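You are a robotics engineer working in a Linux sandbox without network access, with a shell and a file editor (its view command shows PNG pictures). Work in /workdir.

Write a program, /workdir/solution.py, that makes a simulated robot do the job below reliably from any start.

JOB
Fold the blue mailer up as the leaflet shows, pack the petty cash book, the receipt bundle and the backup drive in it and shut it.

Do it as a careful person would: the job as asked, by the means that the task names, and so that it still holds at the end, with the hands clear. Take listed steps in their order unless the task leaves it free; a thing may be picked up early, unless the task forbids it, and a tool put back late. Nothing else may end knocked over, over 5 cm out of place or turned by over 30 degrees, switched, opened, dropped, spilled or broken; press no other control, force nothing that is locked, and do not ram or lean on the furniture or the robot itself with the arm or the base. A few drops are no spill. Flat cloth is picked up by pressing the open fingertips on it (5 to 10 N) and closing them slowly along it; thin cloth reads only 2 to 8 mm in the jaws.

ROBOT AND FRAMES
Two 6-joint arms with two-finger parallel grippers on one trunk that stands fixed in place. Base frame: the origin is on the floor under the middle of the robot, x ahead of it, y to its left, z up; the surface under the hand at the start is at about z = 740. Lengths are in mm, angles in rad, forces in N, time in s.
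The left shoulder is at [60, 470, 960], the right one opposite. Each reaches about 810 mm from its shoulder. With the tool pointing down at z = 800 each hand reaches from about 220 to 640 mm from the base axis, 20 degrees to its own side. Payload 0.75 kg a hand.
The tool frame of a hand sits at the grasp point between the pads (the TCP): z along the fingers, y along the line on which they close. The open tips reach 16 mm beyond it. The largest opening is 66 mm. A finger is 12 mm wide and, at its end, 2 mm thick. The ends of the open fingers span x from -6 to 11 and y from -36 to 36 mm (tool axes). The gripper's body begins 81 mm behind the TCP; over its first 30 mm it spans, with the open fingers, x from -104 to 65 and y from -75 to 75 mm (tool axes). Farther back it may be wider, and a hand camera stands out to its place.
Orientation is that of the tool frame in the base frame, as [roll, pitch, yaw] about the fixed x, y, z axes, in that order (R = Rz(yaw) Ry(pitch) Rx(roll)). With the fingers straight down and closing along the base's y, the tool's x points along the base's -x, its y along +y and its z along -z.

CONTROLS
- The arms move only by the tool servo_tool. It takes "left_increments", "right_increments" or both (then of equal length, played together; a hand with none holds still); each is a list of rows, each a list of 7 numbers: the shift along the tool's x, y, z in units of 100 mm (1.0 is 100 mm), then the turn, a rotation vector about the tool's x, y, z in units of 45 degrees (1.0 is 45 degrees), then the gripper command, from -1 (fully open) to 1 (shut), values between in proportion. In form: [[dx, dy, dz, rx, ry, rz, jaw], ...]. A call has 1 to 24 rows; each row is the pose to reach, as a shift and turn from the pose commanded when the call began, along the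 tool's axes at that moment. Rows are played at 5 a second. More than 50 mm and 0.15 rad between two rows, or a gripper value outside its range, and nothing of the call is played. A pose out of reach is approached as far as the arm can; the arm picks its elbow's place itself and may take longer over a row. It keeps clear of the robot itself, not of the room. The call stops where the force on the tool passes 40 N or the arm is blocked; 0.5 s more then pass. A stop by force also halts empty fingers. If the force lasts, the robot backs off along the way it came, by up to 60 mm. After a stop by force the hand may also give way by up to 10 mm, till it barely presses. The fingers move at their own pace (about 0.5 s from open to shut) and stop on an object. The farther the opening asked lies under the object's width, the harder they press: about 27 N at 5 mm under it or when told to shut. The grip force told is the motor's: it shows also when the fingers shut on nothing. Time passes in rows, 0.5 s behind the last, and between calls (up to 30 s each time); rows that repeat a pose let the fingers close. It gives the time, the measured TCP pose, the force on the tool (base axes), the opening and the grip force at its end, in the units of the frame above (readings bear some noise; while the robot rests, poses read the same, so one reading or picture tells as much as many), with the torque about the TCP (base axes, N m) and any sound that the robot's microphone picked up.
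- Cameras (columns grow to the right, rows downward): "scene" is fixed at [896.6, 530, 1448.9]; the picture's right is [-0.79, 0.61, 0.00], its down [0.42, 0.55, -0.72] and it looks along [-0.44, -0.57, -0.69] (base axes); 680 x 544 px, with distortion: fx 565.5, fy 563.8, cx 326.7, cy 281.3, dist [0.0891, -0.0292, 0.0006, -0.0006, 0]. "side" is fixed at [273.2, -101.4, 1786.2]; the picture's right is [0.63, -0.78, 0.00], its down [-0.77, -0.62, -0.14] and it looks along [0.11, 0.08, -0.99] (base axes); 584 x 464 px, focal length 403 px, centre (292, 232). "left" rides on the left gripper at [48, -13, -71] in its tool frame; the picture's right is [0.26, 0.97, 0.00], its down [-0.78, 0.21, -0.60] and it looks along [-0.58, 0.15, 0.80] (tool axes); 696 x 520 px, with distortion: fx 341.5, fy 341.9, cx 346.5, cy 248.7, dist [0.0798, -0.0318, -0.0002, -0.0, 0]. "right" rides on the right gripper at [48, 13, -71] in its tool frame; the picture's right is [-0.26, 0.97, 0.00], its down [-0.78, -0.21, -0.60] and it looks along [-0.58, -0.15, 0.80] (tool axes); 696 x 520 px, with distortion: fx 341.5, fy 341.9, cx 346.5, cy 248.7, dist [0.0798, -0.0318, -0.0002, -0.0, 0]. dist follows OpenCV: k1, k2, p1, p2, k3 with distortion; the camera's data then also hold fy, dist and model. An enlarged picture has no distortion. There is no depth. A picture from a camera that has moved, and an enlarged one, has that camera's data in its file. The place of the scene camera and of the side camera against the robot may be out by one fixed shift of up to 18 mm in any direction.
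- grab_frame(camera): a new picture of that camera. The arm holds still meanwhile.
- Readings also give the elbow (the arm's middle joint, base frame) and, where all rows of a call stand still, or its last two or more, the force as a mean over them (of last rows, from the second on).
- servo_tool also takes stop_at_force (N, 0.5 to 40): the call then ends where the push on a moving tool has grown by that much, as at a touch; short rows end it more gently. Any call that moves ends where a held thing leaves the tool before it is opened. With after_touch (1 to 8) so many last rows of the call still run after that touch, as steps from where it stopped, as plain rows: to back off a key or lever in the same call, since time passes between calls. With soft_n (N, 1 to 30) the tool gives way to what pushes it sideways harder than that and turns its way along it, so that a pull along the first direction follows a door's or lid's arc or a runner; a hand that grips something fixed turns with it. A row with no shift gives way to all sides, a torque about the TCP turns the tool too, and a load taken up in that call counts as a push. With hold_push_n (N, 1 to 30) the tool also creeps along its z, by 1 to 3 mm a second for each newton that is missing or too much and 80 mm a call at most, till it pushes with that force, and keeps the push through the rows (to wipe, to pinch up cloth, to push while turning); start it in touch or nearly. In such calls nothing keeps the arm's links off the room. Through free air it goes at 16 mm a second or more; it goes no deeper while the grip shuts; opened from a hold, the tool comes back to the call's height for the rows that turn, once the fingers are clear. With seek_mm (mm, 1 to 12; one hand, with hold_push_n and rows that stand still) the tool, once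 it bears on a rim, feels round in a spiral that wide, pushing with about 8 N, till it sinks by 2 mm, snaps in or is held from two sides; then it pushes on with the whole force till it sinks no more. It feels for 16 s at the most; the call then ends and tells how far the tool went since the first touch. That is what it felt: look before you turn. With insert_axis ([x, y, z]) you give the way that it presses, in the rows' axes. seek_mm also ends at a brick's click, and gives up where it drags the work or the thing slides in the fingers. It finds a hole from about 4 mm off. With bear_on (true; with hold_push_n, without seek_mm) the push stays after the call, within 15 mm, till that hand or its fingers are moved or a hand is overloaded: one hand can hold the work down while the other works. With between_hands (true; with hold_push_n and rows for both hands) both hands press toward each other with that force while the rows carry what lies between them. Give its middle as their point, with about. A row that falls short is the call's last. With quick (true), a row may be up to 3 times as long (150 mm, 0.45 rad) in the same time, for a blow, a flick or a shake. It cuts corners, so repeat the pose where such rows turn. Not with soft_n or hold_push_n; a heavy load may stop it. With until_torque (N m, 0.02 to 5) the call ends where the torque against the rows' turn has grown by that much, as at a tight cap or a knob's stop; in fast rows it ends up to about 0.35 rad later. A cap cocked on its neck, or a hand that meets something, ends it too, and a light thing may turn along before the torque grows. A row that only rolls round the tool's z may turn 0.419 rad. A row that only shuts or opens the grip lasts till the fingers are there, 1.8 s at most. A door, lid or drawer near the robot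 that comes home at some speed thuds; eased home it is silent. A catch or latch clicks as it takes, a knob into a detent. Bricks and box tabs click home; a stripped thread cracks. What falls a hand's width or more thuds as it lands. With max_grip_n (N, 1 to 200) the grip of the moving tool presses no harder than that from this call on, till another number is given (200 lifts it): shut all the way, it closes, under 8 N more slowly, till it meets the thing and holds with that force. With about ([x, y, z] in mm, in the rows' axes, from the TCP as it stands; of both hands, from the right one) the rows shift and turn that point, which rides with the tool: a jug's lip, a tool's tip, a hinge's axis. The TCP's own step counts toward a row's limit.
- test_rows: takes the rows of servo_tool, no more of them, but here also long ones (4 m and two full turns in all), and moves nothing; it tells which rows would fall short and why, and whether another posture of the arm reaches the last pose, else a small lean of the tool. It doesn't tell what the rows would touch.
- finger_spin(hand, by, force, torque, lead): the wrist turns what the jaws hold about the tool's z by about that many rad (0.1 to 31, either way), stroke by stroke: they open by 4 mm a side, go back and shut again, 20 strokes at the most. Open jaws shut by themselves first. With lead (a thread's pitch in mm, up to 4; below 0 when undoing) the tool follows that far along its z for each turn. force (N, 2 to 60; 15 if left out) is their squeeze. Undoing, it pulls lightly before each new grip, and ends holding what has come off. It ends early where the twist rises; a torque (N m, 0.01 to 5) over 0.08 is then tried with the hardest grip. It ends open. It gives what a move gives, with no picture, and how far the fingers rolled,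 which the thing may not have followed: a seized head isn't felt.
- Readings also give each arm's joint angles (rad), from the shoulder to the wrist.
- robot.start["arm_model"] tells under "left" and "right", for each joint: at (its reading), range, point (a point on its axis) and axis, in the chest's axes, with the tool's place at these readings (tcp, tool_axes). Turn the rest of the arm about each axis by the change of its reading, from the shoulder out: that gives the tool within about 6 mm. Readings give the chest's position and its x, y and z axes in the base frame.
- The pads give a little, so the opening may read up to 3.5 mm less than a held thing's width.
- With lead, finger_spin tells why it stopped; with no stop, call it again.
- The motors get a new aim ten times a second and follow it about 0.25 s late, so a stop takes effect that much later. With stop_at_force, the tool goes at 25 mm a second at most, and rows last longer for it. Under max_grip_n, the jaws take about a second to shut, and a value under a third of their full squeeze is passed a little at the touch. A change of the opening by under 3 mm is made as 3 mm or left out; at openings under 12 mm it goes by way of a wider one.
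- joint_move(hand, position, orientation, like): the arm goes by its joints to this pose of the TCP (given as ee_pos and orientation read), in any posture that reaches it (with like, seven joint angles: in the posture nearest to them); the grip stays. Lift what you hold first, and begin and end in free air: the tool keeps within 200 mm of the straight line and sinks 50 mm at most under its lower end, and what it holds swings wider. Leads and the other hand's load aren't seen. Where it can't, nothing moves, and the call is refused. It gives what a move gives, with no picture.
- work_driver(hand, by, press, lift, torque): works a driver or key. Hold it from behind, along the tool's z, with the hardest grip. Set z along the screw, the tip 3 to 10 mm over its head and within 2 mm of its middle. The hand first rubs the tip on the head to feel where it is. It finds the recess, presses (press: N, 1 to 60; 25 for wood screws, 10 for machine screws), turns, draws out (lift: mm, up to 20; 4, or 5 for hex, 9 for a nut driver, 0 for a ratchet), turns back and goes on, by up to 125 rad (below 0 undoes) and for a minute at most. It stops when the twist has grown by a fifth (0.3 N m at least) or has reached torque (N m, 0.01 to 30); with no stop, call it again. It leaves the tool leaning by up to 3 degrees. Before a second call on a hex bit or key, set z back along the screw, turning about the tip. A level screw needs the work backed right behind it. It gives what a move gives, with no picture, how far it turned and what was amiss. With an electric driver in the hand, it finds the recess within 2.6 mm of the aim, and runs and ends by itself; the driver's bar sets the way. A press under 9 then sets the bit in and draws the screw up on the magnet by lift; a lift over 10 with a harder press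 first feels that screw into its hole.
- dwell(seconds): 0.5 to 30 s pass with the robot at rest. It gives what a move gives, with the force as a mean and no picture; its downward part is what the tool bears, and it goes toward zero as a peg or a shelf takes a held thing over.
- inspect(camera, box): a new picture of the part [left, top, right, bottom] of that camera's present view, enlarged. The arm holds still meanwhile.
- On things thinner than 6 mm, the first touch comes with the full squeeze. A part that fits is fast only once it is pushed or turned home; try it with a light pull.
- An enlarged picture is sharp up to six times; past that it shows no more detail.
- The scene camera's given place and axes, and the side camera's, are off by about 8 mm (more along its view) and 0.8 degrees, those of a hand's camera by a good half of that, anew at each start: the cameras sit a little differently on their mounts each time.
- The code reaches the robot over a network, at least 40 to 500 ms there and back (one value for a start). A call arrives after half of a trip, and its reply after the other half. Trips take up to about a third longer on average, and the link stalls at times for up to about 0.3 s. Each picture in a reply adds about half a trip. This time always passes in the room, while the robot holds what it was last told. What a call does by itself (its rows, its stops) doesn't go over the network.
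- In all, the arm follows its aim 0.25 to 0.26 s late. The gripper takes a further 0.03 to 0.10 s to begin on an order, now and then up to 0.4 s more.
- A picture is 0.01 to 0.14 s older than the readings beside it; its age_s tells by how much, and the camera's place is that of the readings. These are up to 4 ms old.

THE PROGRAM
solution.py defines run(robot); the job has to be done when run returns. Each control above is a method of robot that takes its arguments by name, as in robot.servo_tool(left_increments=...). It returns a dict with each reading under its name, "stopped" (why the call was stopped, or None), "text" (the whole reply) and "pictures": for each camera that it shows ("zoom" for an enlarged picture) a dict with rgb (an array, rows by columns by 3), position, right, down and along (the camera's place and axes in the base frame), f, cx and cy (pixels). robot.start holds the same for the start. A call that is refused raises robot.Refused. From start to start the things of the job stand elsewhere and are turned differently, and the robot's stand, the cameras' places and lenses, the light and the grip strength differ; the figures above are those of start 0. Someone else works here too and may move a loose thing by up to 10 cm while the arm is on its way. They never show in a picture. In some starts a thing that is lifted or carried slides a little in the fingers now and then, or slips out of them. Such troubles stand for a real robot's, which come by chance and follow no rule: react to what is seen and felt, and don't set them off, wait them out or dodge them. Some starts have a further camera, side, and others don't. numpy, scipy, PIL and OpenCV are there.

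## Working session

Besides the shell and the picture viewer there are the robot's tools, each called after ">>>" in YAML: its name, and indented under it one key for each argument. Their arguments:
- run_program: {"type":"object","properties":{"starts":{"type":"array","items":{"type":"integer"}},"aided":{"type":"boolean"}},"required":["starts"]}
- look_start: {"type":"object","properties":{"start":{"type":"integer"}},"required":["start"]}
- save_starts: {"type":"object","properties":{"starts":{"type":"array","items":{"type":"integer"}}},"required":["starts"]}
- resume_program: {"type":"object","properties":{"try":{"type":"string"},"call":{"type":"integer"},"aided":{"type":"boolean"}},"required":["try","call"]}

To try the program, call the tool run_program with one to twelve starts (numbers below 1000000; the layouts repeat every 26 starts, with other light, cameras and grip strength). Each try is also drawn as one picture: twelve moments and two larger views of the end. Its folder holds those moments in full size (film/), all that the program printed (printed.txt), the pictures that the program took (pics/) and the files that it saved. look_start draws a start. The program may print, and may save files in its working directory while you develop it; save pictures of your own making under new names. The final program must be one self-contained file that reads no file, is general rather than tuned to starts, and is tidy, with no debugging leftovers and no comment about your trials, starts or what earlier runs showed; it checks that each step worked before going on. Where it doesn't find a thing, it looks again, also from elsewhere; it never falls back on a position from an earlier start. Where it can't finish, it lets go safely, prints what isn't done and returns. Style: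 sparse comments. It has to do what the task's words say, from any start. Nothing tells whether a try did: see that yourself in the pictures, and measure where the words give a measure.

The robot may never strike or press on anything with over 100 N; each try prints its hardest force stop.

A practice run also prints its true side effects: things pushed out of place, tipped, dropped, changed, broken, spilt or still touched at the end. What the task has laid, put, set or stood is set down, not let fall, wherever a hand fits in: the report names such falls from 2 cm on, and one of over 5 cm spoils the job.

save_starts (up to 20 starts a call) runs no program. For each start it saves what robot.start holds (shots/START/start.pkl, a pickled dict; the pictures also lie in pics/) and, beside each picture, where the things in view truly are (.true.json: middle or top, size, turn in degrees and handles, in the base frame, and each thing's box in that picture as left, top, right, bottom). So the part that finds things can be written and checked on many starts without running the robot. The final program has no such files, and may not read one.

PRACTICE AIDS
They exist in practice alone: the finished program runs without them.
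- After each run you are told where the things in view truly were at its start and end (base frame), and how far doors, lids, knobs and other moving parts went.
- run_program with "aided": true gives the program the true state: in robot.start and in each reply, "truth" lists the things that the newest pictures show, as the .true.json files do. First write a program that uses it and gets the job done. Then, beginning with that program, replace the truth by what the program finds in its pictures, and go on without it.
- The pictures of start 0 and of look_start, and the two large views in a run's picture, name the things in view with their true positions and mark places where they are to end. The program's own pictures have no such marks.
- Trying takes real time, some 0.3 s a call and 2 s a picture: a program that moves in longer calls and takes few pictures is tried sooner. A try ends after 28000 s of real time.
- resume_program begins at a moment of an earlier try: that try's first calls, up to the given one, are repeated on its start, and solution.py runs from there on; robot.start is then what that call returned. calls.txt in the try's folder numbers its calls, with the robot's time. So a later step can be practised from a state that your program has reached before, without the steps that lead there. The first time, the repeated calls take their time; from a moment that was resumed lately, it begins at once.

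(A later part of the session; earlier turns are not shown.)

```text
truly, at the start (base frame, mm): blue mailer middle [315.0, 145.0, 741.0], turned -77.0 degrees; petty cash book middle [580.0, -102.0, 748.0], turned 166.0 degrees; blue mailer inside top [319.0, 146.0, 743.0], turned -77.0 degrees; receipt bundle middle [429.0, -249.0, 748.0], turned 112.0 degrees; backup drive middle [629.0, 355.0, 748.0], turned -125.0 degrees; blue mailer right front ear middle [249.0, -9.0, 741.0], turned to -0.0 degrees (shut 90.0, open 0.0); blue mailer right wall top middle [356.0, -31.0, 741.0], turned to 0.0 degrees (shut 90.0, open 0.0); blue mailer right inner wall middle [364.0, -68.0, 741.0], turned to 0.0 degrees (shut 90.0, open 0.0); blue mailer right outer wall middle [348.0, 6.0, 741.0], turned to 0.0 degrees (shut 90.0, open 0.0); blue mailer back wall middle [414.0, 168.0, 741.0], turned to -0.0 degrees (shut 90.0, open 0.0); blue mailer front wall middle [217.0, 122.0, 741.0], turned to 0.0 degrees (shut 90.0, open 0.0); blue mailer left outer wall middle [283.0, 284.0, 741.0], turned to 0.0 degrees (shut 90.0, open 0.0); blue mailer left back ear middle [382.0, 299.0, 741.0], turned to 0.0 degrees (shut 90.0, open 0.0); blue mailer left front ear middle [188.0, 254.0, 741.0], turned to -0.0 degrees (shut 90.0, open 0.0); blue mailer left wall top middle [275.0, 321.0, 741.0], turned to 0.0 degrees (shut 90.0, open 0.0); blue mailer right back ear middle [443.0, 36.0, 741.0], turned to 0.0 degrees (shut 90.0, open 0.0)
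truly, at the end (base frame, mm): blue mailer middle [450.0, 6.0, 742.0], turned -95.0 degrees; petty cash book middle [437.0, -354.0, 748.0], turned 157.0 degrees; blue mailer inside top [454.0, 6.0, 743.0], turned -95.0 degrees; receipt bundle middle [286.0, -362.0, 748.0], turned 108.0 degrees; backup drive middle [429.0, 492.0, 748.0], turned -117.0 degrees; blue mailer left inner wall middle [469.0, 223.0, 743.0], turned to -0.0 degrees (shut 90.0, open 0.0); blue mailer right inner wall middle [431.0, -211.0, 742.0], turned to -0.0 degrees (shut 90.0, open 0.0); blue mailer right front ear middle [355.0, -115.0, 776.0], turned to -39.0 degrees (shut 90.0, open 0.0); blue mailer left front ear middle [378.0, 141.0, 776.0], turned to -39.0 degrees (shut 90.0, open 0.0); blue mailer right wall top middle [434.0, -174.0, 742.0], turned to 0.5 degrees (shut 90.0, open 0.0); blue mailer left wall top middle [465.0, 186.0, 742.0], turned to 1.0 degrees (shut 90.0, open 0.0); blue mailer left outer wall middle [462.0, 148.0, 742.0], turned to 0.2 degrees (shut 90.0, open 0.0); blue mailer right outer wall middle [437.0, -136.0, 741.0], turned to -0.0 degrees (shut 90.0, open 0.0); blue mailer left lid wing middle [613.0, 114.0, 845.0], turned to 15.6 degrees (shut 90.0, open 0.0); blue mailer right lid wing middle [597.0, -130.0, 840.0], turned to 0.1 degrees (shut 90.0, open 0.0); blue mailer left back ear middle [550.0, 133.0, 766.0], turned to -0.0 degrees (shut 90.0, open 0.0)
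truly, parts that move: blue mailer right front ear turns from 90 (shut) to 0 (open) degrees: -0 at the start, -70.9 to 0.1 on the way, -39 at the end; blue mailer right wall top turns from 90 (shut) to 0 (open) degrees: 0 at the start, 0 to 0.5 on the way, 0.5 at the end; blue mailer right inner wall turns from 90 (shut) to 0 (open) degrees: 0 at the start, 0 to 0 on the way, -0 at the end; blue mailer right outer wall turns from 90 (shut) to 0 (open) degrees: 0 at the start, 0 to 0.1 on the way, -0 at the end; blue mailer back wall turns from 90 (shut) to 0 (open) degrees: -0 at the start, -0 to 104.7 on the way, 47.1 at the end; blue mailer front wall turns from 90 (shut) to 0 (open) degrees: 0 at the start, 0 to 159 on the way, 93.5 at the end; blue mailer left outer wall turns from 90 (shut) to 0 (open) degrees: 0 at the start, 0 to 0.3 on the way, 0.2 at the end; blue mailer left back ear turns from 90 (shut) to 0 (open) degrees: 0 at the start, 0 to 0 on the way, -0 at the end
Trouble with lifting the front wall: stopped in row 3 (left hand): the force on the tool passed its limit at 51 N (the readings are from after the stop); the commanded pose is now the measured one
Trouble with folding the front wall: stopped in row 23 (right hand): the force on the tool passed its limit at 40 N (the readings are from after the stop); the commanded pose is now the measured one
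Trouble with folding the back wall: the left arm cannot reach [601. 217. 846.]
Trouble with folding the back wall: the left arm cannot reach [604. 220. 846.]
Trouble with folding the back wall: the left arm cannot reach [605. 222. 846.]
FAIL raising the front and back walls t=613 Failed folding the back wall did not succeed raise_walls:1428 see_to:1827 see_to:1160

start 26: the program ran to its end; ended at 561 s after 402 calls; force stops 1, the hardest at 40 N; side effects: none; picture: runs/050_start26/film.png
truly, at the start (base frame, mm): blue mailer middle [327.0, 29.0, 741.0], turned -94.0 degrees; petty cash book middle [589.0, -198.0, 748.0], turned 42.0 degrees; blue mailer inside top [331.0, 28.0, 743.0], turned -94.0 degrees; receipt bundle middle [451.0, -220.0, 748.0], turned 59.0 degrees; backup drive middle [578.0, 288.0, 748.0], turned -13.0 degrees; blue mailer left wall top middle [341.0, 209.0, 741.0], turned to 0.0 degrees (shut 90.0, open 0.0); blue mailer left outer wall middle [338.0, 171.0, 741.0], turned to 0.0 degrees (shut 90.0, open 0.0); blue mailer left inner wall middle [344.0, 246.0, 741.0], turned to 0.0 degrees (shut 90.0, open 0.0); blue mailer left back ear middle [437.0, 156.0, 741.0], turned to 0.0 degrees (shut 90.0, open 0.0); blue mailer left front ear middle [238.0, 171.0, 741.0], turned to -0.0 degrees (shut 90.0, open 0.0); blue mailer left lid wing middle [537.0, 136.0, 741.0], turned to 0.0 degrees (shut 90.0, open 0.0); blue mailer back wall middle [428.0, 21.0, 741.0], turned to -0.0 degrees (shut 90.0, open 0.0); blue mailer right outer wall middle [317.0, -114.0, 741.0], turned to 0.0 degrees (shut 90.0, open 0.0); blue mailer right front ear middle [218.0, -98.0, 741.0], turned to -0.0 degrees (shut 90.0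, open 0.0); blue mailer right wall top middle [314.0, -152.0, 741.0], turned to 0.0 degrees (shut 90.0, open 0.0); blue mailer front wall middle [227.0, 36.0, 741.0], turned to 0.0 degrees (shut 90.0, open 0.0)
truly, at the end (base frame, mm): blue mailer middle [449.0, -2.0, 742.0], turned -98.0 degrees; petty cash book middle [442.0, -444.0, 748.0], turned 27.0 degrees; blue mailer inside top [453.0, -3.0, 743.0], turned -98.0 degrees; receipt bundle middle [286.0, -451.0, 748.0], turned 33.0 degrees; backup drive middle [447.0, 471.0, 748.0], turned -4.0 degrees; blue mailer left inner wall middle [478.0, 214.0, 742.0], turned to -0.0 degrees (shut 90.0, open 0.0); blue mailer right inner wall middle [420.0, -219.0, 742.0], turned to -0.0 degrees (shut 90.0, open 0.0); blue mailer left front ear middle [384.0, 137.0, 776.0], turned to -36.0 degrees (shut 90.0, open 0.0); blue mailer right front ear middle [350.0, -120.0, 776.0], turned to -36.0 degrees (shut 90.0, open 0.0); blue mailer left wall top middle [473.0, 177.0, 742.0], turned to 1.1 degrees (shut 90.0, open 0.0); blue mailer right wall top middle [425.0, -182.0, 742.0], turned to 0.5 degrees (shut 90.0, open 0.0); blue mailer left outer wall middle [468.0, 139.0, 742.0], turned to 0.1 degrees (shut 90.0, open 0.0); blue mailer right outer wall middle [430.0, -144.0, 741.0], turned to -0.0 degrees (shut 90.0, open 0.0); blue mailer left lid wing middle [617.0, 98.0, 845.0], turned to 14.5 degrees (shut 90.0, open 0.0); blue mailer right lid wing middle [589.0, -145.0, 841.0], turned to 0.0 degrees (shut 90.0, open 0.0); blue mailer left back ear middle [555.0, 120.0, 766.0], turned to -0.0 degrees (shut 90.0, open 0.0)
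truly, parts that move: blue mailer left wall top turns from 90 (shut) to 0 (open) degrees: 0 at the start, 0 to 1.1 on the way, 1.1 at the end; blue mailer left outer wall turns from 90 (shut) to 0 (open) degrees: 0 at the start, 0 to 0.2 on the way, 0.1 at the end; blue mailer left inner wall turns from 90 (shut) to 0 (open) degrees: 0 at the start, 0 to 0 on the way, -0 at the end; blue mailer left back ear turns from 90 (shut) to 0 (open) degrees: 0 at the start, 0 to 0 on the way, -0 at the end; blue mailer left front ear turns from 90 (shut) to 0 (open) degrees: -0 at the start, -66.1 to 56.4 on the way, -36 at the end; blue mailer left lid wing turns from 90 (shut) to 0 (open) degrees: 0 at the start, 0 to 43.2 on the way, 14.5 at the end; blue mailer back wall turns from 90 (shut) to 0 (open) degrees: -0 at the start, -0 to 104.5 on the way, 47.4 at the end; blue mailer right outer wall turns from 90 (shut) to 0 (open) degrees: 0 at the start, 0 to 0.1 on the way, -0 at the end
Trouble with folding the front wall: stopped in row 24 (right hand): the force on the tool passed its limit at 40 N (the readings are from after the stop); the commanded pose is now the measured one
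Trouble with folding the back wall: the left arm cannot reach [605. 209. 846.]
Trouble with folding the back wall: the left arm cannot reach [608. 213. 845.]
Trouble with folding the back wall: the left arm cannot reach [611. 215. 845.]
FAIL raising the front and back walls t=549 Failed folding the back wall did not succeed raise_walls:1428 see_to:1827 see_to:1160

start 29: the program ran to its end; ended at 1177 s after 822 calls; force stops 2, the hardest at 40 N; side effects: none; picture: runs/050_start29/film.png
truly, at the start (base frame, mm): blue mailer middle [312.0, -56.0, 741.0], turned -57.0 degrees; petty cash book middle [624.0, -260.0, 748.0], turned 1.0 degrees; blue mailer inside top [315.0, -53.0, 743.0], turned -57.0 degrees; receipt bundle middle [436.0, -342.0, 748.0], turned -82.0 degrees; backup drive middle [634.0, 208.0, 748.0], turned 163.0 degrees; blue mailer left back ear middle [323.0, 112.0, 741.0], turned to 0.0 degrees (shut 90.0, open 0.0); blue mailer back wall middle [397.0, -1.0, 741.0], turned to -0.0 degrees (shut 90.0, open 0.0); blue mailer left outer wall middle [235.0, 65.0, 741.0], turned to 0.0 degrees (shut 90.0, open 0.0); blue mailer left lid wing middle [415.0, 157.0, 741.0], turned to 0.0 degrees (shut 90.0, open 0.0); blue mailer left wall top middle [214.0, 97.0, 741.0], turned to 0.0 degrees (shut 90.0, open 0.0); blue mailer lid middle [481.0, 52.0, 741.0], turned to 0.0 degrees (shut 90.0, open 0.0); blue mailer right outer wall middle [389.0, -176.0, 741.0], turned to 0.0 degrees (shut 90.0, open 0.0); blue mailer right wall top middle [409.0, -208.0, 741.0], turned to 0.0 degrees (shut 90.0, open 0.0); blue mailer right front ear middle [300.0, -223.0, 741.0], turned to -0.0 degrees (shut 90.0, open 0.0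); blue mailer right inner wall middle [429.0, -239.0, 741.0], turned to 0.0 degrees (shut 90.0, open 0.0); blue mailer left inner wall middle [194.0, 128.0, 741.0], turned to 0.0 degrees (shut 90.0, open 0.0)
truly, at the end (base frame, mm): blue mailer middle [444.0, 6.0, 742.0], turned -95.0 degrees; petty cash book middle [437.0, -462.0, 748.0], turned 1.0 degrees; blue mailer inside top [448.0, 6.0, 743.0], turned -95.0 degrees; receipt bundle middle [283.0, -474.0, 748.0], turned -91.0 degrees; backup drive middle [432.0, 431.0, 748.0], turned 174.0 degrees; blue mailer right inner wall middle [423.0, -211.0, 742.0], turned to -0.0 degrees (shut 90.0, open 0.0); blue mailer right wall top middle [427.0, -174.0, 742.0], turned to 0.4 degrees (shut 90.0, open 0.0); blue mailer right front ear middle [349.0, -114.0, 776.0], turned to -38.2 degrees (shut 90.0, open 0.0); blue mailer right outer wall middle [431.0, -136.0, 741.0], turned to -0.0 degrees (shut 90.0, open 0.0); blue mailer right back ear middle [520.0, -137.0, 766.0], turned to 0.1 degrees (shut 90.0, open 0.0); blue mailer right lid wing middle [590.0, -131.0, 841.0], turned to 0.1 degrees (shut 90.0, open 0.0); blue mailer front wall middle [380.0, 12.0, 776.0], turned to 93.3 degrees (shut 90.0, open 0.0); blue mailer back wall middle [534.0, -3.0, 767.0], turned to 47.5 degrees (shut 90.0, open 0.0); blue mailer lid middle [601.0, -9.0, 840.0], turned to -0.2 degrees (shut 90.0, open 0.0); blue mailer left inner wall middle [465.0, 223.0, 743.0], turned to -0.0 degrees (shut 90.0, open 0.0); blue mailer left front ear middle [374.0, 142.0, 776.0], turned to -37.0 degrees (shut 90.0, open 0.0)
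truly, parts that move: blue mailer left back ear turns from 90 (shut) to 0 (open) degrees: 0 at the start, 0 to 0 on the way, 0 at the end; blue mailer back wall turns from 90 (shut) to 0 (open) degrees: -0 at the start, -0.1 to 103.9 on the way, 47.5 at the end; blue mailer left outer wall turns from 90 (shut) to 0 (open) degrees: 0 at the start, 0 to 0.3 on the way, 0.2 at the end; blue mailer left lid wing turns from 90 (shut) to 0 (open) degrees: 0 at the start, 0 to 52.6 on the way, 15.8 at the end; blue mailer left wall top turns from 90 (shut) to 0 (open) degrees: 0 at the start, 0 to 1 on the way, 0.9 at the end; blue mailer lid turns from 90 (shut) to 0 (open) degrees: 0 at the start, -0.2 to 3.4 on the way, -0.2 at the end; blue mailer right outer wall turns from 90 (shut) to 0 (open) degrees: 0 at the start, 0 to 0.1 on the way, -0 at the end; blue mailer right wall top turns from 90 (shut) to 0 (open) degrees: 0 at the start, 0 to 0.4 on the way, 0.4 at the end
Trouble with lifting the back wall: lifting a wing did not succeed
Trouble with lifting the back wall: lifting a wing did not succeed
Trouble with lifting the front wall: stopped in row 8 (left hand): the force on the tool passed its limit at 40 N (the readings are from after the stop); the commanded pose is now the measured one
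Trouble with folding the front wall: stopped in row 24 (right hand): the force on the tool passed its limit at 40 N (the readings are from after the stop); the commanded pose is now the measured one
Trouble with folding the back wall: the left arm cannot reach [601. 216. 846.]
Trouble with folding the back wall: the left arm cannot reach [603. 219. 845.]
FAIL raising the front and back walls t=1161 TimeoutError too many troubles raise_walls:1428 see_to:1827 see_to:1154 act:1824

start 34: the program ran to its end; ended at 613 s after 440 calls; force stops 0; side effects: none; picture: runs/050_start34/film.png
truly, at the start (base frame, mm): blue mailer middle [299.0, -71.0, 741.0], turned -59.0 degrees; petty cash book middle [626.0, -284.0, 748.0], turned 74.0 degrees; blue mailer inside top [302.0, -69.0, 743.0], turned -59.0 degrees; receipt bundle middle [483.0, -341.0, 748.0], turned -127.0 degrees; backup drive middle [607.0, 218.0, 748.0], turned 24.0 degrees; blue mailer left back ear middle [316.0, 96.0, 741.0], turned to 0.0 degrees (shut 90.0, open 0.0); blue mailer back wall middle [386.0, -19.0, 741.0], turned to -0.0 degrees (shut 90.0, open 0.0); blue mailer left lid wing middle [410.0, 138.0, 741.0], turned to 0.0 degrees (shut 90.0, open 0.0); blue mailer left outer wall middle [226.0, 52.0, 741.0], turned to 0.0 degrees (shut 90.0, open 0.0); blue mailer lid middle [471.0, 31.0, 741.0], turned to 0.0 degrees (shut 90.0, open 0.0); blue mailer left wall top middle [207.0, 85.0, 741.0], turned to 0.0 degrees (shut 90.0, open 0.0); blue mailer left inner wall middle [188.0, 117.0, 741.0], turned to 0.0 degrees (shut 90.0, open 0.0); blue mailer right inner wall middle [410.0, -258.0, 741.0], turned to 0.0 degrees (shut 90.0, open 0.0); blue mailer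 right back ear middle [453.0, -136.0, 741.0], turned to 0.0 degrees (shut 90.0, open 0.0); blue mailer tuck flap middle [554.0, 80.0, 741.0], turned to -0.0 degrees (shut 90.0, open 0.0); blue mailer left front ear middle [144.0, -5.0, 741.0], turned to -0.0 degrees (shut 90.0, open 0.0)
truly, at the end (base frame, mm): blue mailer middle [380.0, -7.0, 741.0], turned -86.0 degrees; petty cash book middle [443.0, -478.0, 748.0], turned 57.0 degrees; blue mailer inside top [384.0, -7.0, 743.0], turned -86.0 degrees; receipt bundle middle [296.0, -482.0, 748.0], turned -145.0 degrees; backup drive middle [441.0, 415.0, 748.0], turned 37.0 degrees; blue mailer left lid wing middle [442.0, 119.0, 877.0], turned to 17.2 degrees (shut 90.0, open 0.0); blue mailer right lid wing middle [468.0, -124.0, 876.0], turned to 0.0 degrees (shut 90.0, open 0.0); blue mailer right inner wall middle [396.0, -225.0, 742.0], turned to -0.0 degrees (shut 90.0, open 0.0); blue mailer left inner wall middle [364.0, 210.0, 742.0], turned to 0.0 degrees (shut 90.0, open 0.0); blue mailer right front ear middle [310.0, -145.0, 775.0], turned to -24.7 degrees (shut 90.0, open 0.0); blue mailer left front ear middle [295.0, 121.0, 775.0], turned to -15.3 degrees (shut 90.0, open 0.0); blue mailer right wall top middle [393.0, -188.0, 742.0], turned to 1.1 degrees (shut 90.0, open 0.0); blue mailer left wall top middle [367.0, 173.0, 742.0], turned to 0.8 degrees (shut 90.0, open 0.0); blue mailer right outer wall middle [390.0, -150.0, 742.0], turned to 0.0 degrees (shut 90.0, open 0.0); blue mailer right back ear middle [466.0, -136.0, 774.0], turned to -12.9 degrees (shut 90.0, open 0.0); blue mailer left back ear middle [445.0, 132.0, 774.0], turned to -9.8 degrees (shut 90.0, open 0.0)
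truly, parts that move: blue mailer left back ear turns from 90 (shut) to 0 (open) degrees: 0 at the start, -21.6 to 1.2 on the way, -9.8 at the end; blue mailer back wall turns from 90 (shut) to 0 (open) degrees: -0 at the start, -0 to 147.5 on the way, 84.2 at the end; blue mailer left lid wing turns from 90 (shut) to 0 (open) degrees: 0 at the start, 0 to 41.8 on the way, 17.2 at the end; blue mailer left outer wall turns from 90 (shut) to 0 (open) degrees: 0 at the start, 0 to 0.1 on the way, 0 at the end; blue mailer lid turns from 90 (shut) to 0 (open) degrees: 0 at the start, 0 to 7.1 on the way, 1 at the end; blue mailer left wall top turns from 90 (shut) to 0 (open) degrees: 0 at the start, 0 to 1 on the way, 0.8 at the end; blue mailer left inner wall turns from 90 (shut) to 0 (open) degrees: 0 at the start, 0 to 0.1 on the way, 0 at the end; blue mailer right inner wall turns from 90 (shut) to 0 (open) degrees: 0 at the start, 0 to 0 on the way, -0 at the end
Trouble with folding an ear: a pose was out of reach
Trouble with folding an ear: a pose was out of reach
Trouble with folding an ear: a pose was out of reach
FAIL folding the ears in t=602 Failed folding an ear did not succeed fold_ears:1461 see_to:1827 see_to:1160

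start 39: the program ran to its end; ended at 1047 s after 717 calls; force stops 0; side effects: none; picture: runs/050_start39/film.png
truly, at the start (base frame, mm): blue mailer middle [284.0, -116.0, 741.0], turned -62.0 degrees; petty cash book middle [547.0, -309.0, 748.0], turned 100.0 degrees; blue mailer inside top [288.0, -114.0, 743.0], turned -62.0 degrees; receipt bundle middle [431.0, -443.0, 748.0], turned -170.0 degrees; backup drive middle [618.0, 174.0, 748.0], turned 160.0 degrees; blue mailer left back ear middle [308.0, 50.0, 741.0], turned to 0.0 degrees (shut 90.0, open 0.0); blue mailer left lid wing middle [403.0, 88.0, 741.0], turned to 0.0 degrees (shut 90.0, open 0.0); blue mailer back wall middle [373.0, -68.0, 741.0], turned to -0.0 degrees (shut 90.0, open 0.0); blue mailer lid middle [460.0, -21.0, 741.0], turned to 0.0 degrees (shut 90.0, open 0.0); blue mailer left outer wall middle [216.0, 10.0, 741.0], turned to 0.0 degrees (shut 90.0, open 0.0); blue mailer left wall top middle [198.0, 43.0, 741.0], turned to 0.0 degrees (shut 90.0, open 0.0); blue mailer right inner wall middle [388.0, -308.0, 741.0], turned to 0.0 degrees (shut 90.0, open 0.0); blue mailer left inner wall middle [180.0, 76.0, 741.0], turned to 0.0 degrees (shut 90.0, open 0.0); blue mailer right wall top middle [370.0, -275.0, 741.0], turned to 0.0 degrees (shut 90.0, open 0.0); blue mailer tuck flap middle [545.0, 25.0, 741.0], turned to -0.0 degrees (shut 90.0, open 0.0); blue mailer right front ear middle [261.0, -282.0, 741.0], turned to -0.0 degrees (shut 90.0, open 0.0)
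truly, at the end (base frame, mm): blue mailer middle [326.0, 78.0, 741.0], turned -122.0 degrees; petty cash book middle [454.0, -464.0, 748.0], turned 97.0 degrees; blue mailer inside top [329.0, 76.0, 743.0], turned -122.0 degrees; receipt bundle middle [300.0, -480.0, 748.0], turned 163.0 degrees; backup drive middle [436.0, 383.0, 748.0], turned 165.0 degrees; blue mailer right wall top middle [270.0, -11.0, 810.0], turned to 94.5 degrees (shut 90.0, open 0.0); blue mailer right lid wing middle [319.0, -63.0, 877.0], turned to 1.3 degrees (shut 90.0, open 0.0); blue mailer right inner wall middle [272.0, -8.0, 776.0], turned to 84.9 degrees (shut 90.0, open 0.0); blue mailer right outer wall middle [268.0, -14.0, 776.0], turned to 89.6 degrees (shut 90.0, open 0.0); blue mailer right front ear middle [238.0, 9.0, 776.0], turned to 89.6 degrees (shut 90.0, open 0.0); blue mailer lid middle [385.0, 41.0, 875.0], turned to -0.9 degrees (shut 90.0, open 0.0); blue mailer right back ear middle [301.0, -31.0, 775.0], turned to 89.6 degrees (shut 90.0, open 0.0); blue mailer front wall middle [268.0, 114.0, 776.0], turned to 88.2 degrees (shut 90.0, open 0.0); blue mailer tuck flap middle [388.0, 39.0, 971.0], turned to 0.0 degrees (shut 90.0, open 0.0); blue mailer back wall middle [383.0, 42.0, 776.0], turned to 88.9 degrees (shut 90.0, open 0.0); blue mailer left lid wing middle [444.0, 148.0, 877.0], turned to 15.7 degrees (shut 90.0, open 0.0)
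truly, parts that move: blue mailer left back ear turns from 90 (shut) to 0 (open) degrees: 0 at the start, -21.3 to 148.2 on the way, 86.9 at the end; blue mailer left lid wing turns from 90 (shut) to 0 (open) degrees: 0 at the start, 0 to 43.7 on the way, 15.7 at the end; blue mailer back wall turns from 90 (shut) to 0 (open) degrees: -0 at the start, -0.1 to 146.8 on the way, 88.9 at the end; blue mailer lid turns from 90 (shut) to 0 (open) degrees: 0 at the start, -2.3 to 9.7 on the way, -0.9 at the end; blue mailer left outer wall turns from 90 (shut) to 0 (open) degrees: 0 at the start, -0.1 to 2.7 on the way, 0.2 at the end; blue mailer left wall top turns from 90 (shut) to 0 (open) degrees: 0 at the start, 0 to 1.2 on the way, 0.7 at the end; blue mailer right inner wall turns from 90 (shut) to 0 (open) degrees: 0 at the start, -0.2 to 112.5 on the way, 84.9 at the end; blue mailer left inner wall turns from 90 (shut) to 0 (open) degrees: 0 at the start, -0.1 to 0.4 on the way, 0.3 at the end
Trouble with flattening a wing: the left arm cannot reach [491. 145. 910.]
Trouble with rolling a side wall in: flattening a wing did not succeed
Trouble with folding an ear: a pose was out of reach
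Trouble with folding an ear: a pose was out of reach
Trouble with folding an ear: a pose was out of reach
Trouble with rolling a side wall in: folding an ear did not succeed
FAIL rolling the left side in t=1034 TimeoutError too many troubles attempt:1525 fold_ears:1461 see_to:1827 see_to:1154 act:1824

start 41: the program ran to its end; ended at 649 s after 489 calls; force stops 0; side effects: none; picture: runs/050_start41/film.png
truly, at the start (base frame, mm): blue mailer middle [335.0, 11.0, 741.0], turned -92.0 degrees; petty cash book middle [694.0, -173.0, 748.0], turned 175.0 degrees; blue mailer inside top [339.0, 10.0, 743.0], turned -92.0 degrees; receipt bundle middle [517.0, -294.0, 748.0], turned -155.0 degrees; backup drive middle [722.0, 280.0, 748.0], turned -37.0 degrees; blue mailer right inner wall middle [327.0, -207.0, 741.0], turned to 0.0 degrees (shut 90.0, open 0.0); blue mailer left outer wall middle [341.0, 153.0, 741.0], turned to 0.0 degrees (shut 90.0, open 0.0); blue mailer right wall top middle [329.0, -170.0, 741.0], turned to 0.0 degrees (shut 90.0, open 0.0); blue mailer left wall top middle [342.0, 191.0, 741.0], turned to 0.0 degrees (shut 90.0, open 0.0); blue mailer left front ear middle [241.0, 149.0, 741.0], turned to -0.0 degrees (shut 90.0, open 0.0); blue mailer left inner wall middle [344.0, 229.0, 741.0], turned to 0.0 degrees (shut 90.0, open 0.0); blue mailer right back ear middle [430.0, -128.0, 741.0], turned to 0.0 degrees (shut 90.0, open 0.0); blue mailer right outer wall middle [330.0, -132.0, 741.0], turned to 0.0 degrees (shut 90.0, open 0.0); blue mailer left back ear middle [440.0, 142.0, 741.0], turned to 0.0 degrees (shut 90.0, open 0.0); blue mailer front wall middle [235.0, 14.0, 741.0], turned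 to 0.0 degrees (shut 90.0, open 0.0); blue mailer back wall middle [437.0, 7.0, 741.0], turned to -0.0 degrees (shut 90.0, open 0.0)
truly, at the end (base frame, mm): blue mailer middle [392.0, 2.0, 741.0], turned -82.0 degrees; petty cash book middle [444.0, -458.0, 748.0], turned 165.0 degrees; blue mailer inside top [396.0, 3.0, 743.0], turned -82.0 degrees; receipt bundle middle [294.0, -459.0, 748.0], turned -157.0 degrees; backup drive middle [434.0, 472.0, 748.0], turned -21.0 degrees; blue mailer left lid wing middle [444.0, 132.0, 877.0], turned to 17.3 degrees (shut 90.0, open 0.0); blue mailer right lid wing middle [485.0, -109.0, 876.0], turned to 0.1 degrees (shut 90.0, open 0.0); blue mailer right inner wall middle [422.0, -214.0, 742.0], turned to -0.0 degrees (shut 90.0, open 0.0); blue mailer left inner wall middle [363.0, 218.0, 742.0], turned to 0.0 degrees (shut 90.0, open 0.0); blue mailer right front ear middle [330.0, -139.0, 775.0], turned to -28.4 degrees (shut 90.0, open 0.0); blue mailer left front ear middle [295.0, 122.0, 775.0], turned to -27.1 degrees (shut 90.0, open 0.0); blue mailer left wall top middle [368.0, 181.0, 742.0], turned to 0.9 degrees (shut 90.0, open 0.0); blue mailer right wall top middle [417.0, -177.0, 742.0], turned to 1.2 degrees (shut 90.0, open 0.0); blue mailer left back ear middle [447.0, 146.0, 774.0], turned to -9.2 degrees (shut 90.0, open 0.0); blue mailer left outer wall middle [373.0, 144.0, 742.0], turned to 0.0 degrees (shut 90.0, open 0.0); blue mailer right outer wall middle [412.0, -140.0, 742.0], turned to 0.0 degrees (shut 90.0, open 0.0)
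truly, parts that move: blue mailer right inner wall turns from 90 (shut) to 0 (open) degrees: 0 at the start, 0 to 0 on the way, -0 at the end; blue mailer left outer wall turns from 90 (shut) to 0 (open) degrees: 0 at the start, -0.9 to 0.2 on the way, 0 at the end; blue mailer right wall top turns from 90 (shut) to 0 (open) degrees: 0 at the start, 0 to 3 on the way, 1.2 at the end; blue mailer left wall top turns from 90 (shut) to 0 (open) degrees: 0 at the start, 0 to 1.2 on the way, 0.9 at the end; blue mailer left front ear turns from 90 (shut) to 0 (open) degrees: -0 at the start, -55.7 to 56.3 on the way, -27.1 at the end; blue mailer left inner wall turns from 90 (shut) to 0 (open) degrees: 0 at the start, 0 to 0 on the way, 0 at the end; blue mailer right back ear turns from 90 (shut) to 0 (open) degrees: 0 at the start, -26.6 to 0 on the way, -12 at the end; blue mailer right outer wall turns from 90 (shut) to 0 (open) degrees: 0 at the start, -0.1 to 2.4 on the way, 0 at the end
Trouble with folding an ear: a pose was out of reach
Trouble with folding an ear: the left arm cannot reach [259. 127. 778.]
Trouble with folding an ear: the left arm cannot reach [260. 128. 778.]
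FAIL folding the ears in t=640 Failed folding an ear did not succeed fold_ears:1461 see_to:1827 see_to:1160

start 43: the program ran to its end; ended at 852 s after 608 calls; force stops 0; side effects: none; picture: runs/050_start43/film.png
truly, at the start (base frame, mm): blue mailer middle [295.0, 22.0, 741.0], turned -62.0 degrees; petty cash book middle [562.0, -191.0, 748.0], turned 52.0 degrees; blue mailer inside top [299.0, 24.0, 743.0], turned -62.0 degrees; receipt bundle middle [399.0, -339.0, 748.0], turned -172.0 degrees; backup drive middle [611.0, 274.0, 748.0], turned 147.0 degrees; blue mailer left lid wing middle [417.0, 224.0, 741.0], turned to 0.0 degrees (shut 90.0, open 0.0); blue mailer left back ear middle [322.0, 188.0, 741.0], turned to 0.0 degrees (shut 90.0, open 0.0); blue mailer right outer wall middle [362.0, -105.0, 741.0], turned to 0.0 degrees (shut 90.0, open 0.0); blue mailer right front ear middle [269.0, -144.0, 741.0], turned to -0.0 degrees (shut 90.0, open 0.0); blue mailer right wall top middle [379.0, -138.0, 741.0], turned to 0.0 degrees (shut 90.0, open 0.0); blue mailer right inner wall middle [396.0, -172.0, 741.0], turned to 0.0 degrees (shut 90.0, open 0.0); blue mailer back wall middle [385.0, 69.0, 741.0], turned to -0.0 degrees (shut 90.0, open 0.0); blue mailer lid middle [473.0, 115.0, 741.0], turned to 0.0 degrees (shut 90.0, open 0.0); blue mailer left outer wall middle [229.0, 149.0, 741.0], turned to 0.0 degrees (shut 90.0, open 0.0); blue mailer right back ear middle [446.0, -52.0, 741.0], turned to 0.0 degrees (shut 90.0, open 0.0); blue mailer front wall middle [206.0, -25.0, 741.0], turned to 0.0 degrees (shut 90.0, open 0.0)
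truly, at the end (base frame, mm): blue mailer middle [327.0, 101.0, 741.0], turned -139.0 degrees; petty cash book middle [434.0, -455.0, 748.0], turned 33.0 degrees; blue mailer inside top [330.0, 98.0, 743.0], turned -139.0 degrees; receipt bundle middle [285.0, -458.0, 748.0], turned 175.0 degrees; backup drive middle [437.0, 478.0, 748.0], turned 168.0 degrees; blue mailer right wall top middle [247.0, 33.0, 811.0], turned to 88.1 degrees (shut 90.0, open 0.0); blue mailer right lid wing middle [279.0, -31.0, 877.0], turned to 1.3 degrees (shut 90.0, open 0.0); blue mailer lid middle [373.0, 49.0, 875.0], turned to -0.4 degrees (shut 90.0, open 0.0); blue mailer right inner wall middle [250.0, 35.0, 777.0], turned to 91.3 degrees (shut 90.0, open 0.0); blue mailer right front ear middle [223.0, 61.0, 775.0], turned to 89.6 degrees (shut 90.0, open 0.0); blue mailer right outer wall middle [245.0, 31.0, 776.0], turned to 89.6 degrees (shut 90.0, open 0.0); blue mailer tuck flap middle [374.0, 47.0, 971.0], turned to 1.1 degrees (shut 90.0, open 0.0); blue mailer right back ear middle [272.0, 5.0, 775.0], turned to 89.6 degrees (shut 90.0, open 0.0); blue mailer front wall middle [284.0, 152.0, 776.0], turned to 88.8 degrees (shut 90.0, open 0.0); blue mailer back wall middle [371.0, 50.0, 776.0], turned to 88.9 degrees (shut 90.0, open 0.0); blue mailer left lid wing middle [460.0, 134.0, 877.0], turned to 17.1 degrees (shut 90.0, open 0.0)
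truly, parts that move: blue mailer left lid wing turns from 90 (shut) to 0 (open) degrees: 0 at the start, 0 to 42.9 on the way, 17.1 at the end; blue mailer left back ear turns from 90 (shut) to 0 (open) degrees: 0 at the start, -21.3 to 148.2 on the way, 86.5 at the end; blue mailer right outer wall turns from 90 (shut) to 0 (open) degrees: 0 at the start, 0 to 90.3 on the way, 89.6 at the end; blue mailer right front ear turns from 90 (shut) to 0 (open) degrees: -0 at the start, -60.1 to 148.5 on the way, 89.6 at the end; blue mailer right wall top turns from 90 (shut) to 0 (open) degrees: 0 at the start, 0 to 98.3 on the way, 88.1 at the end; blue mailer right inner wall turns from 90 (shut) to 0 (open) degrees: 0 at the start, 0 to 110.7 on the way, 91.3 at the end; blue mailer back wall turns from 90 (shut) to 0 (open) degrees: -0 at the start, -0 to 147.3 on the way, 88.9 at the end; blue mailer lid turns from 90 (shut) to 0 (open) degrees: 0 at the start, -2.1 to 6.7 on the way, -0.4 at the end
Trouble with flattening a wing: the left arm cannot reach [494. 135. 909.]
Trouble with rolling a side wall in: flattening a wing did not succeed
Trouble with flattening a wing: the left arm cannot reach [484. 134. 910.]
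Trouble with flattening a wing: the left arm cannot reach [486. 137. 910.]
Trouble with rolling a side wall in: flattening a wing did not succeed
Trouble with folding an ear: a pose was out of reach
FAIL rolling the left side in t=841 TimeoutError too many troubles attempt:1525 fold_ears:1461 see_to:1827 see_to:1154 act:1824
```

```bash
cd /workdir; cut -c1-190 runs/050_start18/trace.txt
```

```text
== 0 making room
70 cal [311.8  86.5   8.6] gauge [-0.8 -2.3 -0.2] cams ['scene'] of ['scene', 'right', 'left', 'side']
MARK cal call 43
70 items #1 pics3 p[ 620 -179  174]e[-2 -3  0] z748 t0 r[ 481 -249  170]e[-1  1  0] z748 t0 b[647 284  18]e[-3 -5 -2] z748 t0 
97 items #2 pics3 p[ 621 -180  172]e[-1 -4 -4] z748 t0 r[ 286 -403  157]e[-3  2  0] z748 t0 b[433 480  37]e[-4 -4 -1] z748 t0 
121 items #3 pics3 p[ 437 -400  158]e[-4 -2  0] z748 t0 r[ 287 -404  157]e[-2  1  0] z748 t0 b[433 480  37]e[-4 -4 -1] z748 t0 
MARK 0 call 70
== 1 raising the front and back walls
121 obs [313 89 8.8]  #4
> sliding the blank into place 0
145 obs [332 15 0.1]  #5
> lifting the back wall 7.5
> lifting a wing 0
157 obs [334 17 0.5]  #6
183   pried [335 18 -0.2] wingL=26 |l p[212 135  27] m[ 4 11 -5] F[-1  6 -4] w34 #7
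196 obs [336 18 -0.4] wingL=9 #8
212 obs [336 19 -0.4]  #9 e.earFR-5 e.front+8
239   caught [336 18 -0.7] wingL=43 |l p[187 123  27] m[ 2 -1 -1] F[-2  2  2] w2 #10
255   top [334 19 0.7] back=105 wingL=6 |l p[ 23 134 114] m[ 4 -1  3] F[ 5 -4  8] w2 #11
277 obs [334 19 0.7] wingL=15 #12
> sliding the blank into place 0
296 obs [406 -3 -0.1]  #13
MARK pose2 call 160
> lifting the front wall 12
> lifting an ear 0
311 obs [409 -1 -0.2] back=49 #14
338   pried [409 -1 -0.1] earFL=48 |l p[-96 125  47] m[0 3 0] F[-2  6 -1] w48 #15
352 obs [409 -1 -0.1]  #16
364   caught [409 -1 -0.1] earFL=44 |l p[-102  133   27] m[ 1  1 -1] F[-2  3  6] w2 #17
376   top [409 -1 -0.1] front=63 earFL=56 |l p[-54 126  48] m[ 0  0 -1] F[-5  3  5] w2 #18
396 obs [409 -1 -0.2] front=35 #19 pics5
> flattening an ear -12
410   flat [409 -2 -0.1] front=23 earFL=-2 |l p[-100  152   19] m[1 0 1] F[ 2 -1  4] w0 #20
417 obs [409 -2 -0.2] front=27 #21
MARK frontstart call 222
> folding the front wall 155
443   front held [409 -2 -0.2] front=154 earFL=-54 earFR=-54 |l p[17 35 28] m[ 0 -3  1] F[-9  7  8] w66 #22
462 obs [409 -2 -0.1] front=91 earFR=-28 #23
MARK front call 240
> folding the back wall 168
482 obs [411 0 -0.0] earFL=-27 #24
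510   back held [406 1 1.6] back=145 earBL=-16 wingL=18 earBR=-21 |l p[11 84 43] m[17  0 20] F[13  0 24] w0 #25
520 obs [403 1 2.7] back=85 earBR=-9 #26
MARK 1 call 266
== 2 folding the ears in
> folding an ear 148
537 obs [403 1 2.7]  #27
559   earFL held [403 1 2.6] front=82 earBL=-6 earFL=146 |l p[-36  64  26] m[-1  1  1] F[ 4 -2 -5] w0 #28
568 obs [403 1 2.6] earFL=86 #29 e.lid-3
> folding an ear 148
589   earBL held [403 1 2.6] back=77 earBL=147 |l p[36 62 24] m[ 1 -1 -1] F[-3  3  2] w0 #30
598 obs [403 1 2.5] earBL=87 #31
> folding an ear 148
617 obs [403 1 2.7]  #32
639   earFR held [403 1 2.7] earFR=145 |r p[-36 -64  26] m[-1 -1  1] F[ 3  2 -4] w0 #33
647 obs [403 1 2.7] earFR=86 #34
> folding an ear 148
668   earBR held [403 1 2.6] earBR=147 |r p[ 35 -62  27] m[0 1 2] F[-1  0 -4] w0 #35
677 obs [403 1 2.7] earBR=87 #36
MARK 2 call 340
== 3 rolling the right side in
> rolling a side wall in 0
> squaring the walls -1
687   back held [409 5 6.7] TILT1 back=92 wingR=14 |r p[ 79 -98  66] m[  8 -14 -12] F[14 -3 -5] w0 #37
702   front nudged [410 6 7.3] front=85 back=86 |r p[-74 -50  58] m[-1  0  0] F[-5 -6  0] w0 #38
710 obs [410 6 7.3]  #39
> lifting a side flap 0
740   pried [410 7 7.5] topR=20 innerR=39 |r p[ -11 -201   61] m[ 2 -5  3] F[-3 -6  1] w39 #40
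753 obs [410 6 7.7]  #41 e.lid-2
MARK priedR call 380
778   roll [410 6 7.7] earBR=90 earFR=90 outerR=89 topR=96 innerR=64 |r p[ -22 -100   10] m[0 2 3] F[1 3 4] w44 #42
784   pinched [410 7 8.0] topR=68 innerR=112 |r p[ -21 -105   15] m[1 0 0] F[ 5  7 -3] w8 #43
789   rocked [410 7 8.0] topR=77 innerR=103 |r p[ -21 -106   14] m[ 1 -1  6] F[-10 -12  12] w9 #44
800   pressed [410 7 7.9] front=88 wingR=1 topR=95 innerR=85 |r p[  -5 -103   73] m[1 0 0] F[11 10 22] w0 ~heard: click, click #45
809 obs [410 7 7.9]  #46 e.earFR-10
MARK 3 call 412
== 4 rolling the left side in
> rolling a side wall in 0
> squaring the walls 1
837 obs [410 7 7.9]  #47
847   back held [410 7 7.8] back=91 |l p[74 85 76] m[ 3  1 -2] F[ 8 -3 -5] w0 #48
863   front nudged [410 7 7.9] front=91 |l p[-76  49  58] m[-3 -1  0] F[-8  7  2] w0 #49
870 obs [410 7 7.9]  #50 e.back+2 e.lid-3
> flattening a wing -18
880   wings [410 7 7.9]  |l p[ 48 135 154] m[ 1  0 -1] F[-3  4  0] w2 #51
889   wings held [410 7 7.9] wingL=-17 |l p[ 73 135 156] m[1 0 0] F[-5  1  0] w2 #52
898 obs [410 7 8.1]  #53 e.lid-3
> lifting a side flap 0
926   pried [410 6 7.9] topL=36 innerL=17 |l p[-11 200  57] m[ 0  4 -1] F[-1  4 -3] w50 #54
939 obs [410 6 7.9]  #55
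MARK priedL call 477
962   roll [410 6 8.0] earBL=90 earFL=90 outerL=89 topL=98 innerL=61 |l p[-22 100  10] m[ 0 -2  2] F[ 2 -1  4] w44 #56
968   pinched [410 5 7.8] topL=70 innerL=110 |l p[-22 106  14] m[ 0  1 -1] F[ 4 -5  0] w9 #57
973   rocked [410 5 7.8] topL=80 innerL=101 |l p[-22 106  13] m[0 1 5] F[-11  15  14] w9 ~heard: click, click #58
983   pressed [410 5 7.8] topL=95 innerL=85 |l p[ -6 103  73] m[-1  0  0] F[ 8 -8 24] w0 #59
992 obs [410 5 7.9]  #60 e.earFL-10 e.place[-0.2 -3.5 -0.3]
MARK 4 call 508
== 5 packing the petty cash book
> packing the petty cash book 0
1022   gripped [410 5 7.8] wingL=-2 |r p[ -22 -381    3] m[ 0  0 -1] F[1 0 9] w55 #61
    took p[ 437 -381  158]e[-2  0  0] z771 t0
1037   set [414 6 7.9]  |r p[ -7 -12   6] m[2 1 1] F[-5 -6  5] w55 #62
1046 obs [410 5 7.8]  #63
MARK 5 call 534
== 6 packing the receipt bundle
> packing the receipt bundle 0
1060   gripped [410 5 7.8]  |r p[-173 -386    2] m[ 0  0 -2] F[0 0 5] w55 #64
    took r[ 286 -404  157]e[-4  1  0] z774 t0
1073   set [410 5 7.8]  |r p[ -8 -12  24] m[1 0 4] F[ 4  6 15] w55 #65
1083 obs [410 5 7.8]  #66
MARK 6 call 556
== 7 packing the backup drive
> packing the backup drive 0
1097   gripped [410 5 7.8]  |l p[ 87 475   4] m[1 1 0] F[0 0 3] w54 #67
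    took b[434 482  37]e[-2 -2  0] z774 t0
1112   set [410 5 7.8]  |l p[-9 11 36] m[ 0 -1  2] F[-7  9  3] w54 #68
1121 obs [410 5 7.8]  #69
MARK 7 call 580
== 8 folding the wings
> turning the wings 0
1130   wings [411 6 7.2]  |l p[ 72 136 155] m[ 1 -1 -1] F[-7  6  0] w2 |r p[  68 -137  154] m[-1  0 -1] F[ 2 -2  5] w2 #70
1143   wings held [411 1 8.7] wingL=91 wingR=93 |l p[ 31  96 155] m[ 1  0 -1] F[-3  6 -1] w2 |r p[ 29 -97 154] m[-1 -1 -1] F[-3 -6  0] w2 #71
1154 obs [411 2 9.1] wingL=52 wingR=54 #72
MARK wings0 call 596
> folding the wings 157
1174   wings pinched [409 1 8.3] wingL=158 wingR=157 |l p[ 60  53 147] m[ 0  0 -3] F[-4  3  1] w22 |r p[ 60 -54 148] m[ 1 -1 -1] F[-5 -3  1] w23 #73
1184 obs [409 1 8.6] wingL=94 wingR=90 #74
MARK 8 call 608
== 9 shutting the lid
> folding the tuck flap 100
1200 obs [409 1 8.6]  #75
1208   tuck gripped [409 1 8.6]  |l p[ 67  50 243] m[-1  0 -3] F[ 3 -1  7] w2 #76
1222   tuck held [409 1 8.4] tuck=99 |l p[ 25  49 193] m[ 1 -1  0] F[-3  5  4] w2 |r p[   3 -102   77] m[3 2 1] F[ 0  0 15] w64 #77
1232 obs [409 1 8.3] tuck=57 #78 e.lid+2
MARK tuck call 636
> shutting the lid 12
1250   tuck over [409 1 8.3] lid=57 tuck=106 |l p[-31   2 112] m[-4 -4 -1] F[-2 -4  5] w50 |r p[   3 -102   77] m[3 2 1] F[-1  1 15] w64 #79
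1255   tuck in [409 1 8.3] lid=72 tuck=102 |l p[-35   4  86] m[-5 -2  0] F[-3 -2  5] w58 |r p[   3 -102   77] m[3 2 1] F[-1  0 14] w64 #80
1264   down [409 1 8.3] lid=91 tuck=89 |l p[-65   5  71] m[1 0 1] F[ 0 -2  3] w65 |r p[   3 -102   77] m[3 2 1] F[ 0  0 15] w64 #81
1273   pressed [409 1 8.3]  |l p[-66   5  68] m[ 0  0 -2] F[ 3 -3 15] w65 #82
1280 obs [409 1 8.3]  #83 e.front-2 e.wingL-46 e.lid-4
MARK 9 call 667
DONE t=1289 helped 0
```

```bash
cd /workdir; for s in 16 39 43; do echo "#### $s"; awk '/== 3/{p=1} p' runs/050_start$s/trace.txt | cut -c1-200 | head -24; done
```

```text
#### 16
== 3 rolling the right side in
> rolling a side wall in 0
> squaring the walls -1
538   back held [404 7 1.9] back=92 lid=6 wingR=12 |r p[ 75 -87  76] m[ 4 -3 -2] F[11  3 -5] w0 #37
550   front nudged [404 7 1.8] front=89 back=85 lid=1 |r p[-74 -50  58] m[-1  0  0] F[-6 -6  1] w0 #38
556 obs [404 7 1.9]  #39
> lifting a side flap 0
581   pried [404 8 2.1] topR=40 innerR=16 |r p[ -10 -200   60] m[ 2 -4  1] F[ 0 -5 -2] w40 #40
591 obs [404 8 2.1]  #41
MARK priedR call 376
610   roll [404 8 2.1] earBR=90 earFR=90 outerR=90 topR=98 innerR=62 |r p[ -22 -100   10] m[0 2 2] F[1 3 4] w44 #42
614   pinched [405 10 2.2] topR=68 innerR=112 |r p[ -22 -104   14] m[ 0  1 -1] F[ 7  9 -3] w8 #43
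617   rocked [404 10 2.1] topR=77 innerR=104 |r p[ -22 -104   13] m[0 1 5] F[ -8 -10  11] w9 #44
624   pressed [404 10 2.1] wingR=1 topR=92 innerR=88 |r p[  -5 -103   74] m[0 0 1] F[ 9  8 24] w0 ~heard: click, click #45
631 obs [404 10 2.0]  #46 e.earFR-5 e.front+3
MARK 3 call 407
== 4 rolling the left side in
> rolling a side wall in 0
> flattening a wing -18
650   wings [393 20 3.4] back=88 earFL=82 |l p[ 45 143 129] m[-12   8 -26] F[-3  2  2] w2 #47
658   wings held [355 69 -27.1] TILT2 wingL=10 |l p[ 76 146 129] m[ -7  11 -26] F[-5  2  1] w2 #48
663 obs [365 54 -19.1] wingL=17 #49
> flattening a wing -24
681   wings [357 52 -17.1] TILT1 lid=-2 |l p[ 47 141 129] m[-10  10 -27] F[-3  3  2] w2 #50
#### 39
== 3 rolling the right side in
> rolling a side wall in 0
> squaring the walls -1
647   back held [403 7 2.1] back=92 lid=7 wingR=11 |r p[ 76 -87  78] m[ 5 -3  0] F[12  3 -5] w0 #41
660   front nudged [403 7 2.1] front=90 back=87 |r p[-74 -51  59] m[-1 -1  1] F[-4 -6  2] w0 #42
666 obs [403 7 2.1] lid=2 #43 e.earFL+4
> lifting a side flap 0
693   pried [403 7 2.3]  |r p[ -12 -197   61] m[ 0 -1  3] F[ 1  1 -3] w0 #44
704 obs [403 7 2.3]  #45 e.earFL+4
> lifting a side flap 1
730   pried [404 7 2.8] topR=33 innerR=21 |r p[ -11 -201   60] m[ 1 -5  2] F[-5 -6  0] w45 #46
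741 obs [404 7 3.0]  #47 e.earFL+4
MARK priedR call 481
762   roll [404 7 2.8] earBR=90 earFR=90 outerR=90 topR=99 innerR=61 |r p[ -22 -100   10] m[0 2 3] F[1 3 4] w44 #48
767   pinched [405 9 2.8] topR=68 innerR=112 |r p[ -21 -104   16] m[1 1 1] F[ 7 11 -2] w9 #49
771   rocked [404 9 2.6] topR=78 innerR=103 |r p[ -22 -104   16] m[0 1 8] F[ -9 -11  12] w9 #50
779   pressed [404 9 2.7] wingR=1 topR=94 innerR=85 |r p[  -5 -103   74] m[0 0 1] F[ 9 12 25] w0 ~heard: click, click #51
787 obs [404 8 2.6]  #52 e.earBL+5 e.earFR-8 e.earFL+6
MARK 3 call 518
== 4 rolling the left side in
> rolling a side wall in 0
> flattening a wing -18
810   wings [395 19 4.0] earFL=77 |l p[ 46 144 129] m[-11   9 -27] F[-6  3  1] w2 #53
819   wings held [352 72 -29.6] TILT2 wingL=14 |l p[ 76 147 128] m[ -7  12 -28] F[-5  2  0] w2 #54
#### 43
== 3 rolling the right side in
> rolling a side wall in 0
> squaring the walls -1
548   back held [407 -8 2.0] back=92 lid=7 wingR=12 |r p[ 76 -87  77] m[ 5 -3 -1] F[11  3 -5] w0 #39
560   front nudged [407 -8 2.0] front=90 back=88 lid=2 |r p[-73 -51  58] m[ 0 -1  0] F[-5 -6  1] w0 #40
567 obs [407 -8 1.8]  #41
> lifting a side flap 0
589   pried [407 -8 2.1] topR=38 innerR=16 |r p[ -10 -201   60] m[ 2 -5  1] F[-1 -4 -2] w45 #42
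599 obs [407 -8 2.1]  #43
MARK priedR call 390
619   roll [407 -8 2.2] earBR=90 outerR=89 topR=98 innerR=59 |r p[-21 -99  10] m[1 3 3] F[0 2 4] w46 #44
623   pinched [408 -8 2.2] topR=69 innerR=111 |r p[ -20 -107   15] m[ 2 -2  0] F[ 6  8 -4] w9 #45
625   rocked [407 -8 2.1] earFR=90 topR=80 innerR=101 |r p[ -21 -107   14] m[ 1 -2  6] F[-11 -15  15] w9 ~heard: click, click #46
632   pressed [407 -8 2.1] wingR=1 topR=88 innerR=92 |r p[  -5 -103   72] m[ 0  0 -1] F[ 9  8 18] w0 #47
639 obs [407 -8 2.1]  #48 e.earFR-5
MARK 3 call 422
== 4 rolling the left side in
> rolling a side wall in 0
> flattening a wing -18
657   wings [396 5 3.2] earFL=80 |l p[ 48 144 129] m[-11   8 -27] F[-5  4  1] w2 #49
665   wings held [355 52 -27.9] TILT3 wingL=11 |l p[ 76 145 128] m[ -8  10 -28] F[-6  2  0] w2 #50
670 obs [368 32 -16.2] wingL=15 #51
> flattening a wing -24
687   wings [360 31 -14.3] TILT2 lid=-1 |l p[ 50 142 129] m[-10  10 -27] F[-1  2  4] w2 #52
```

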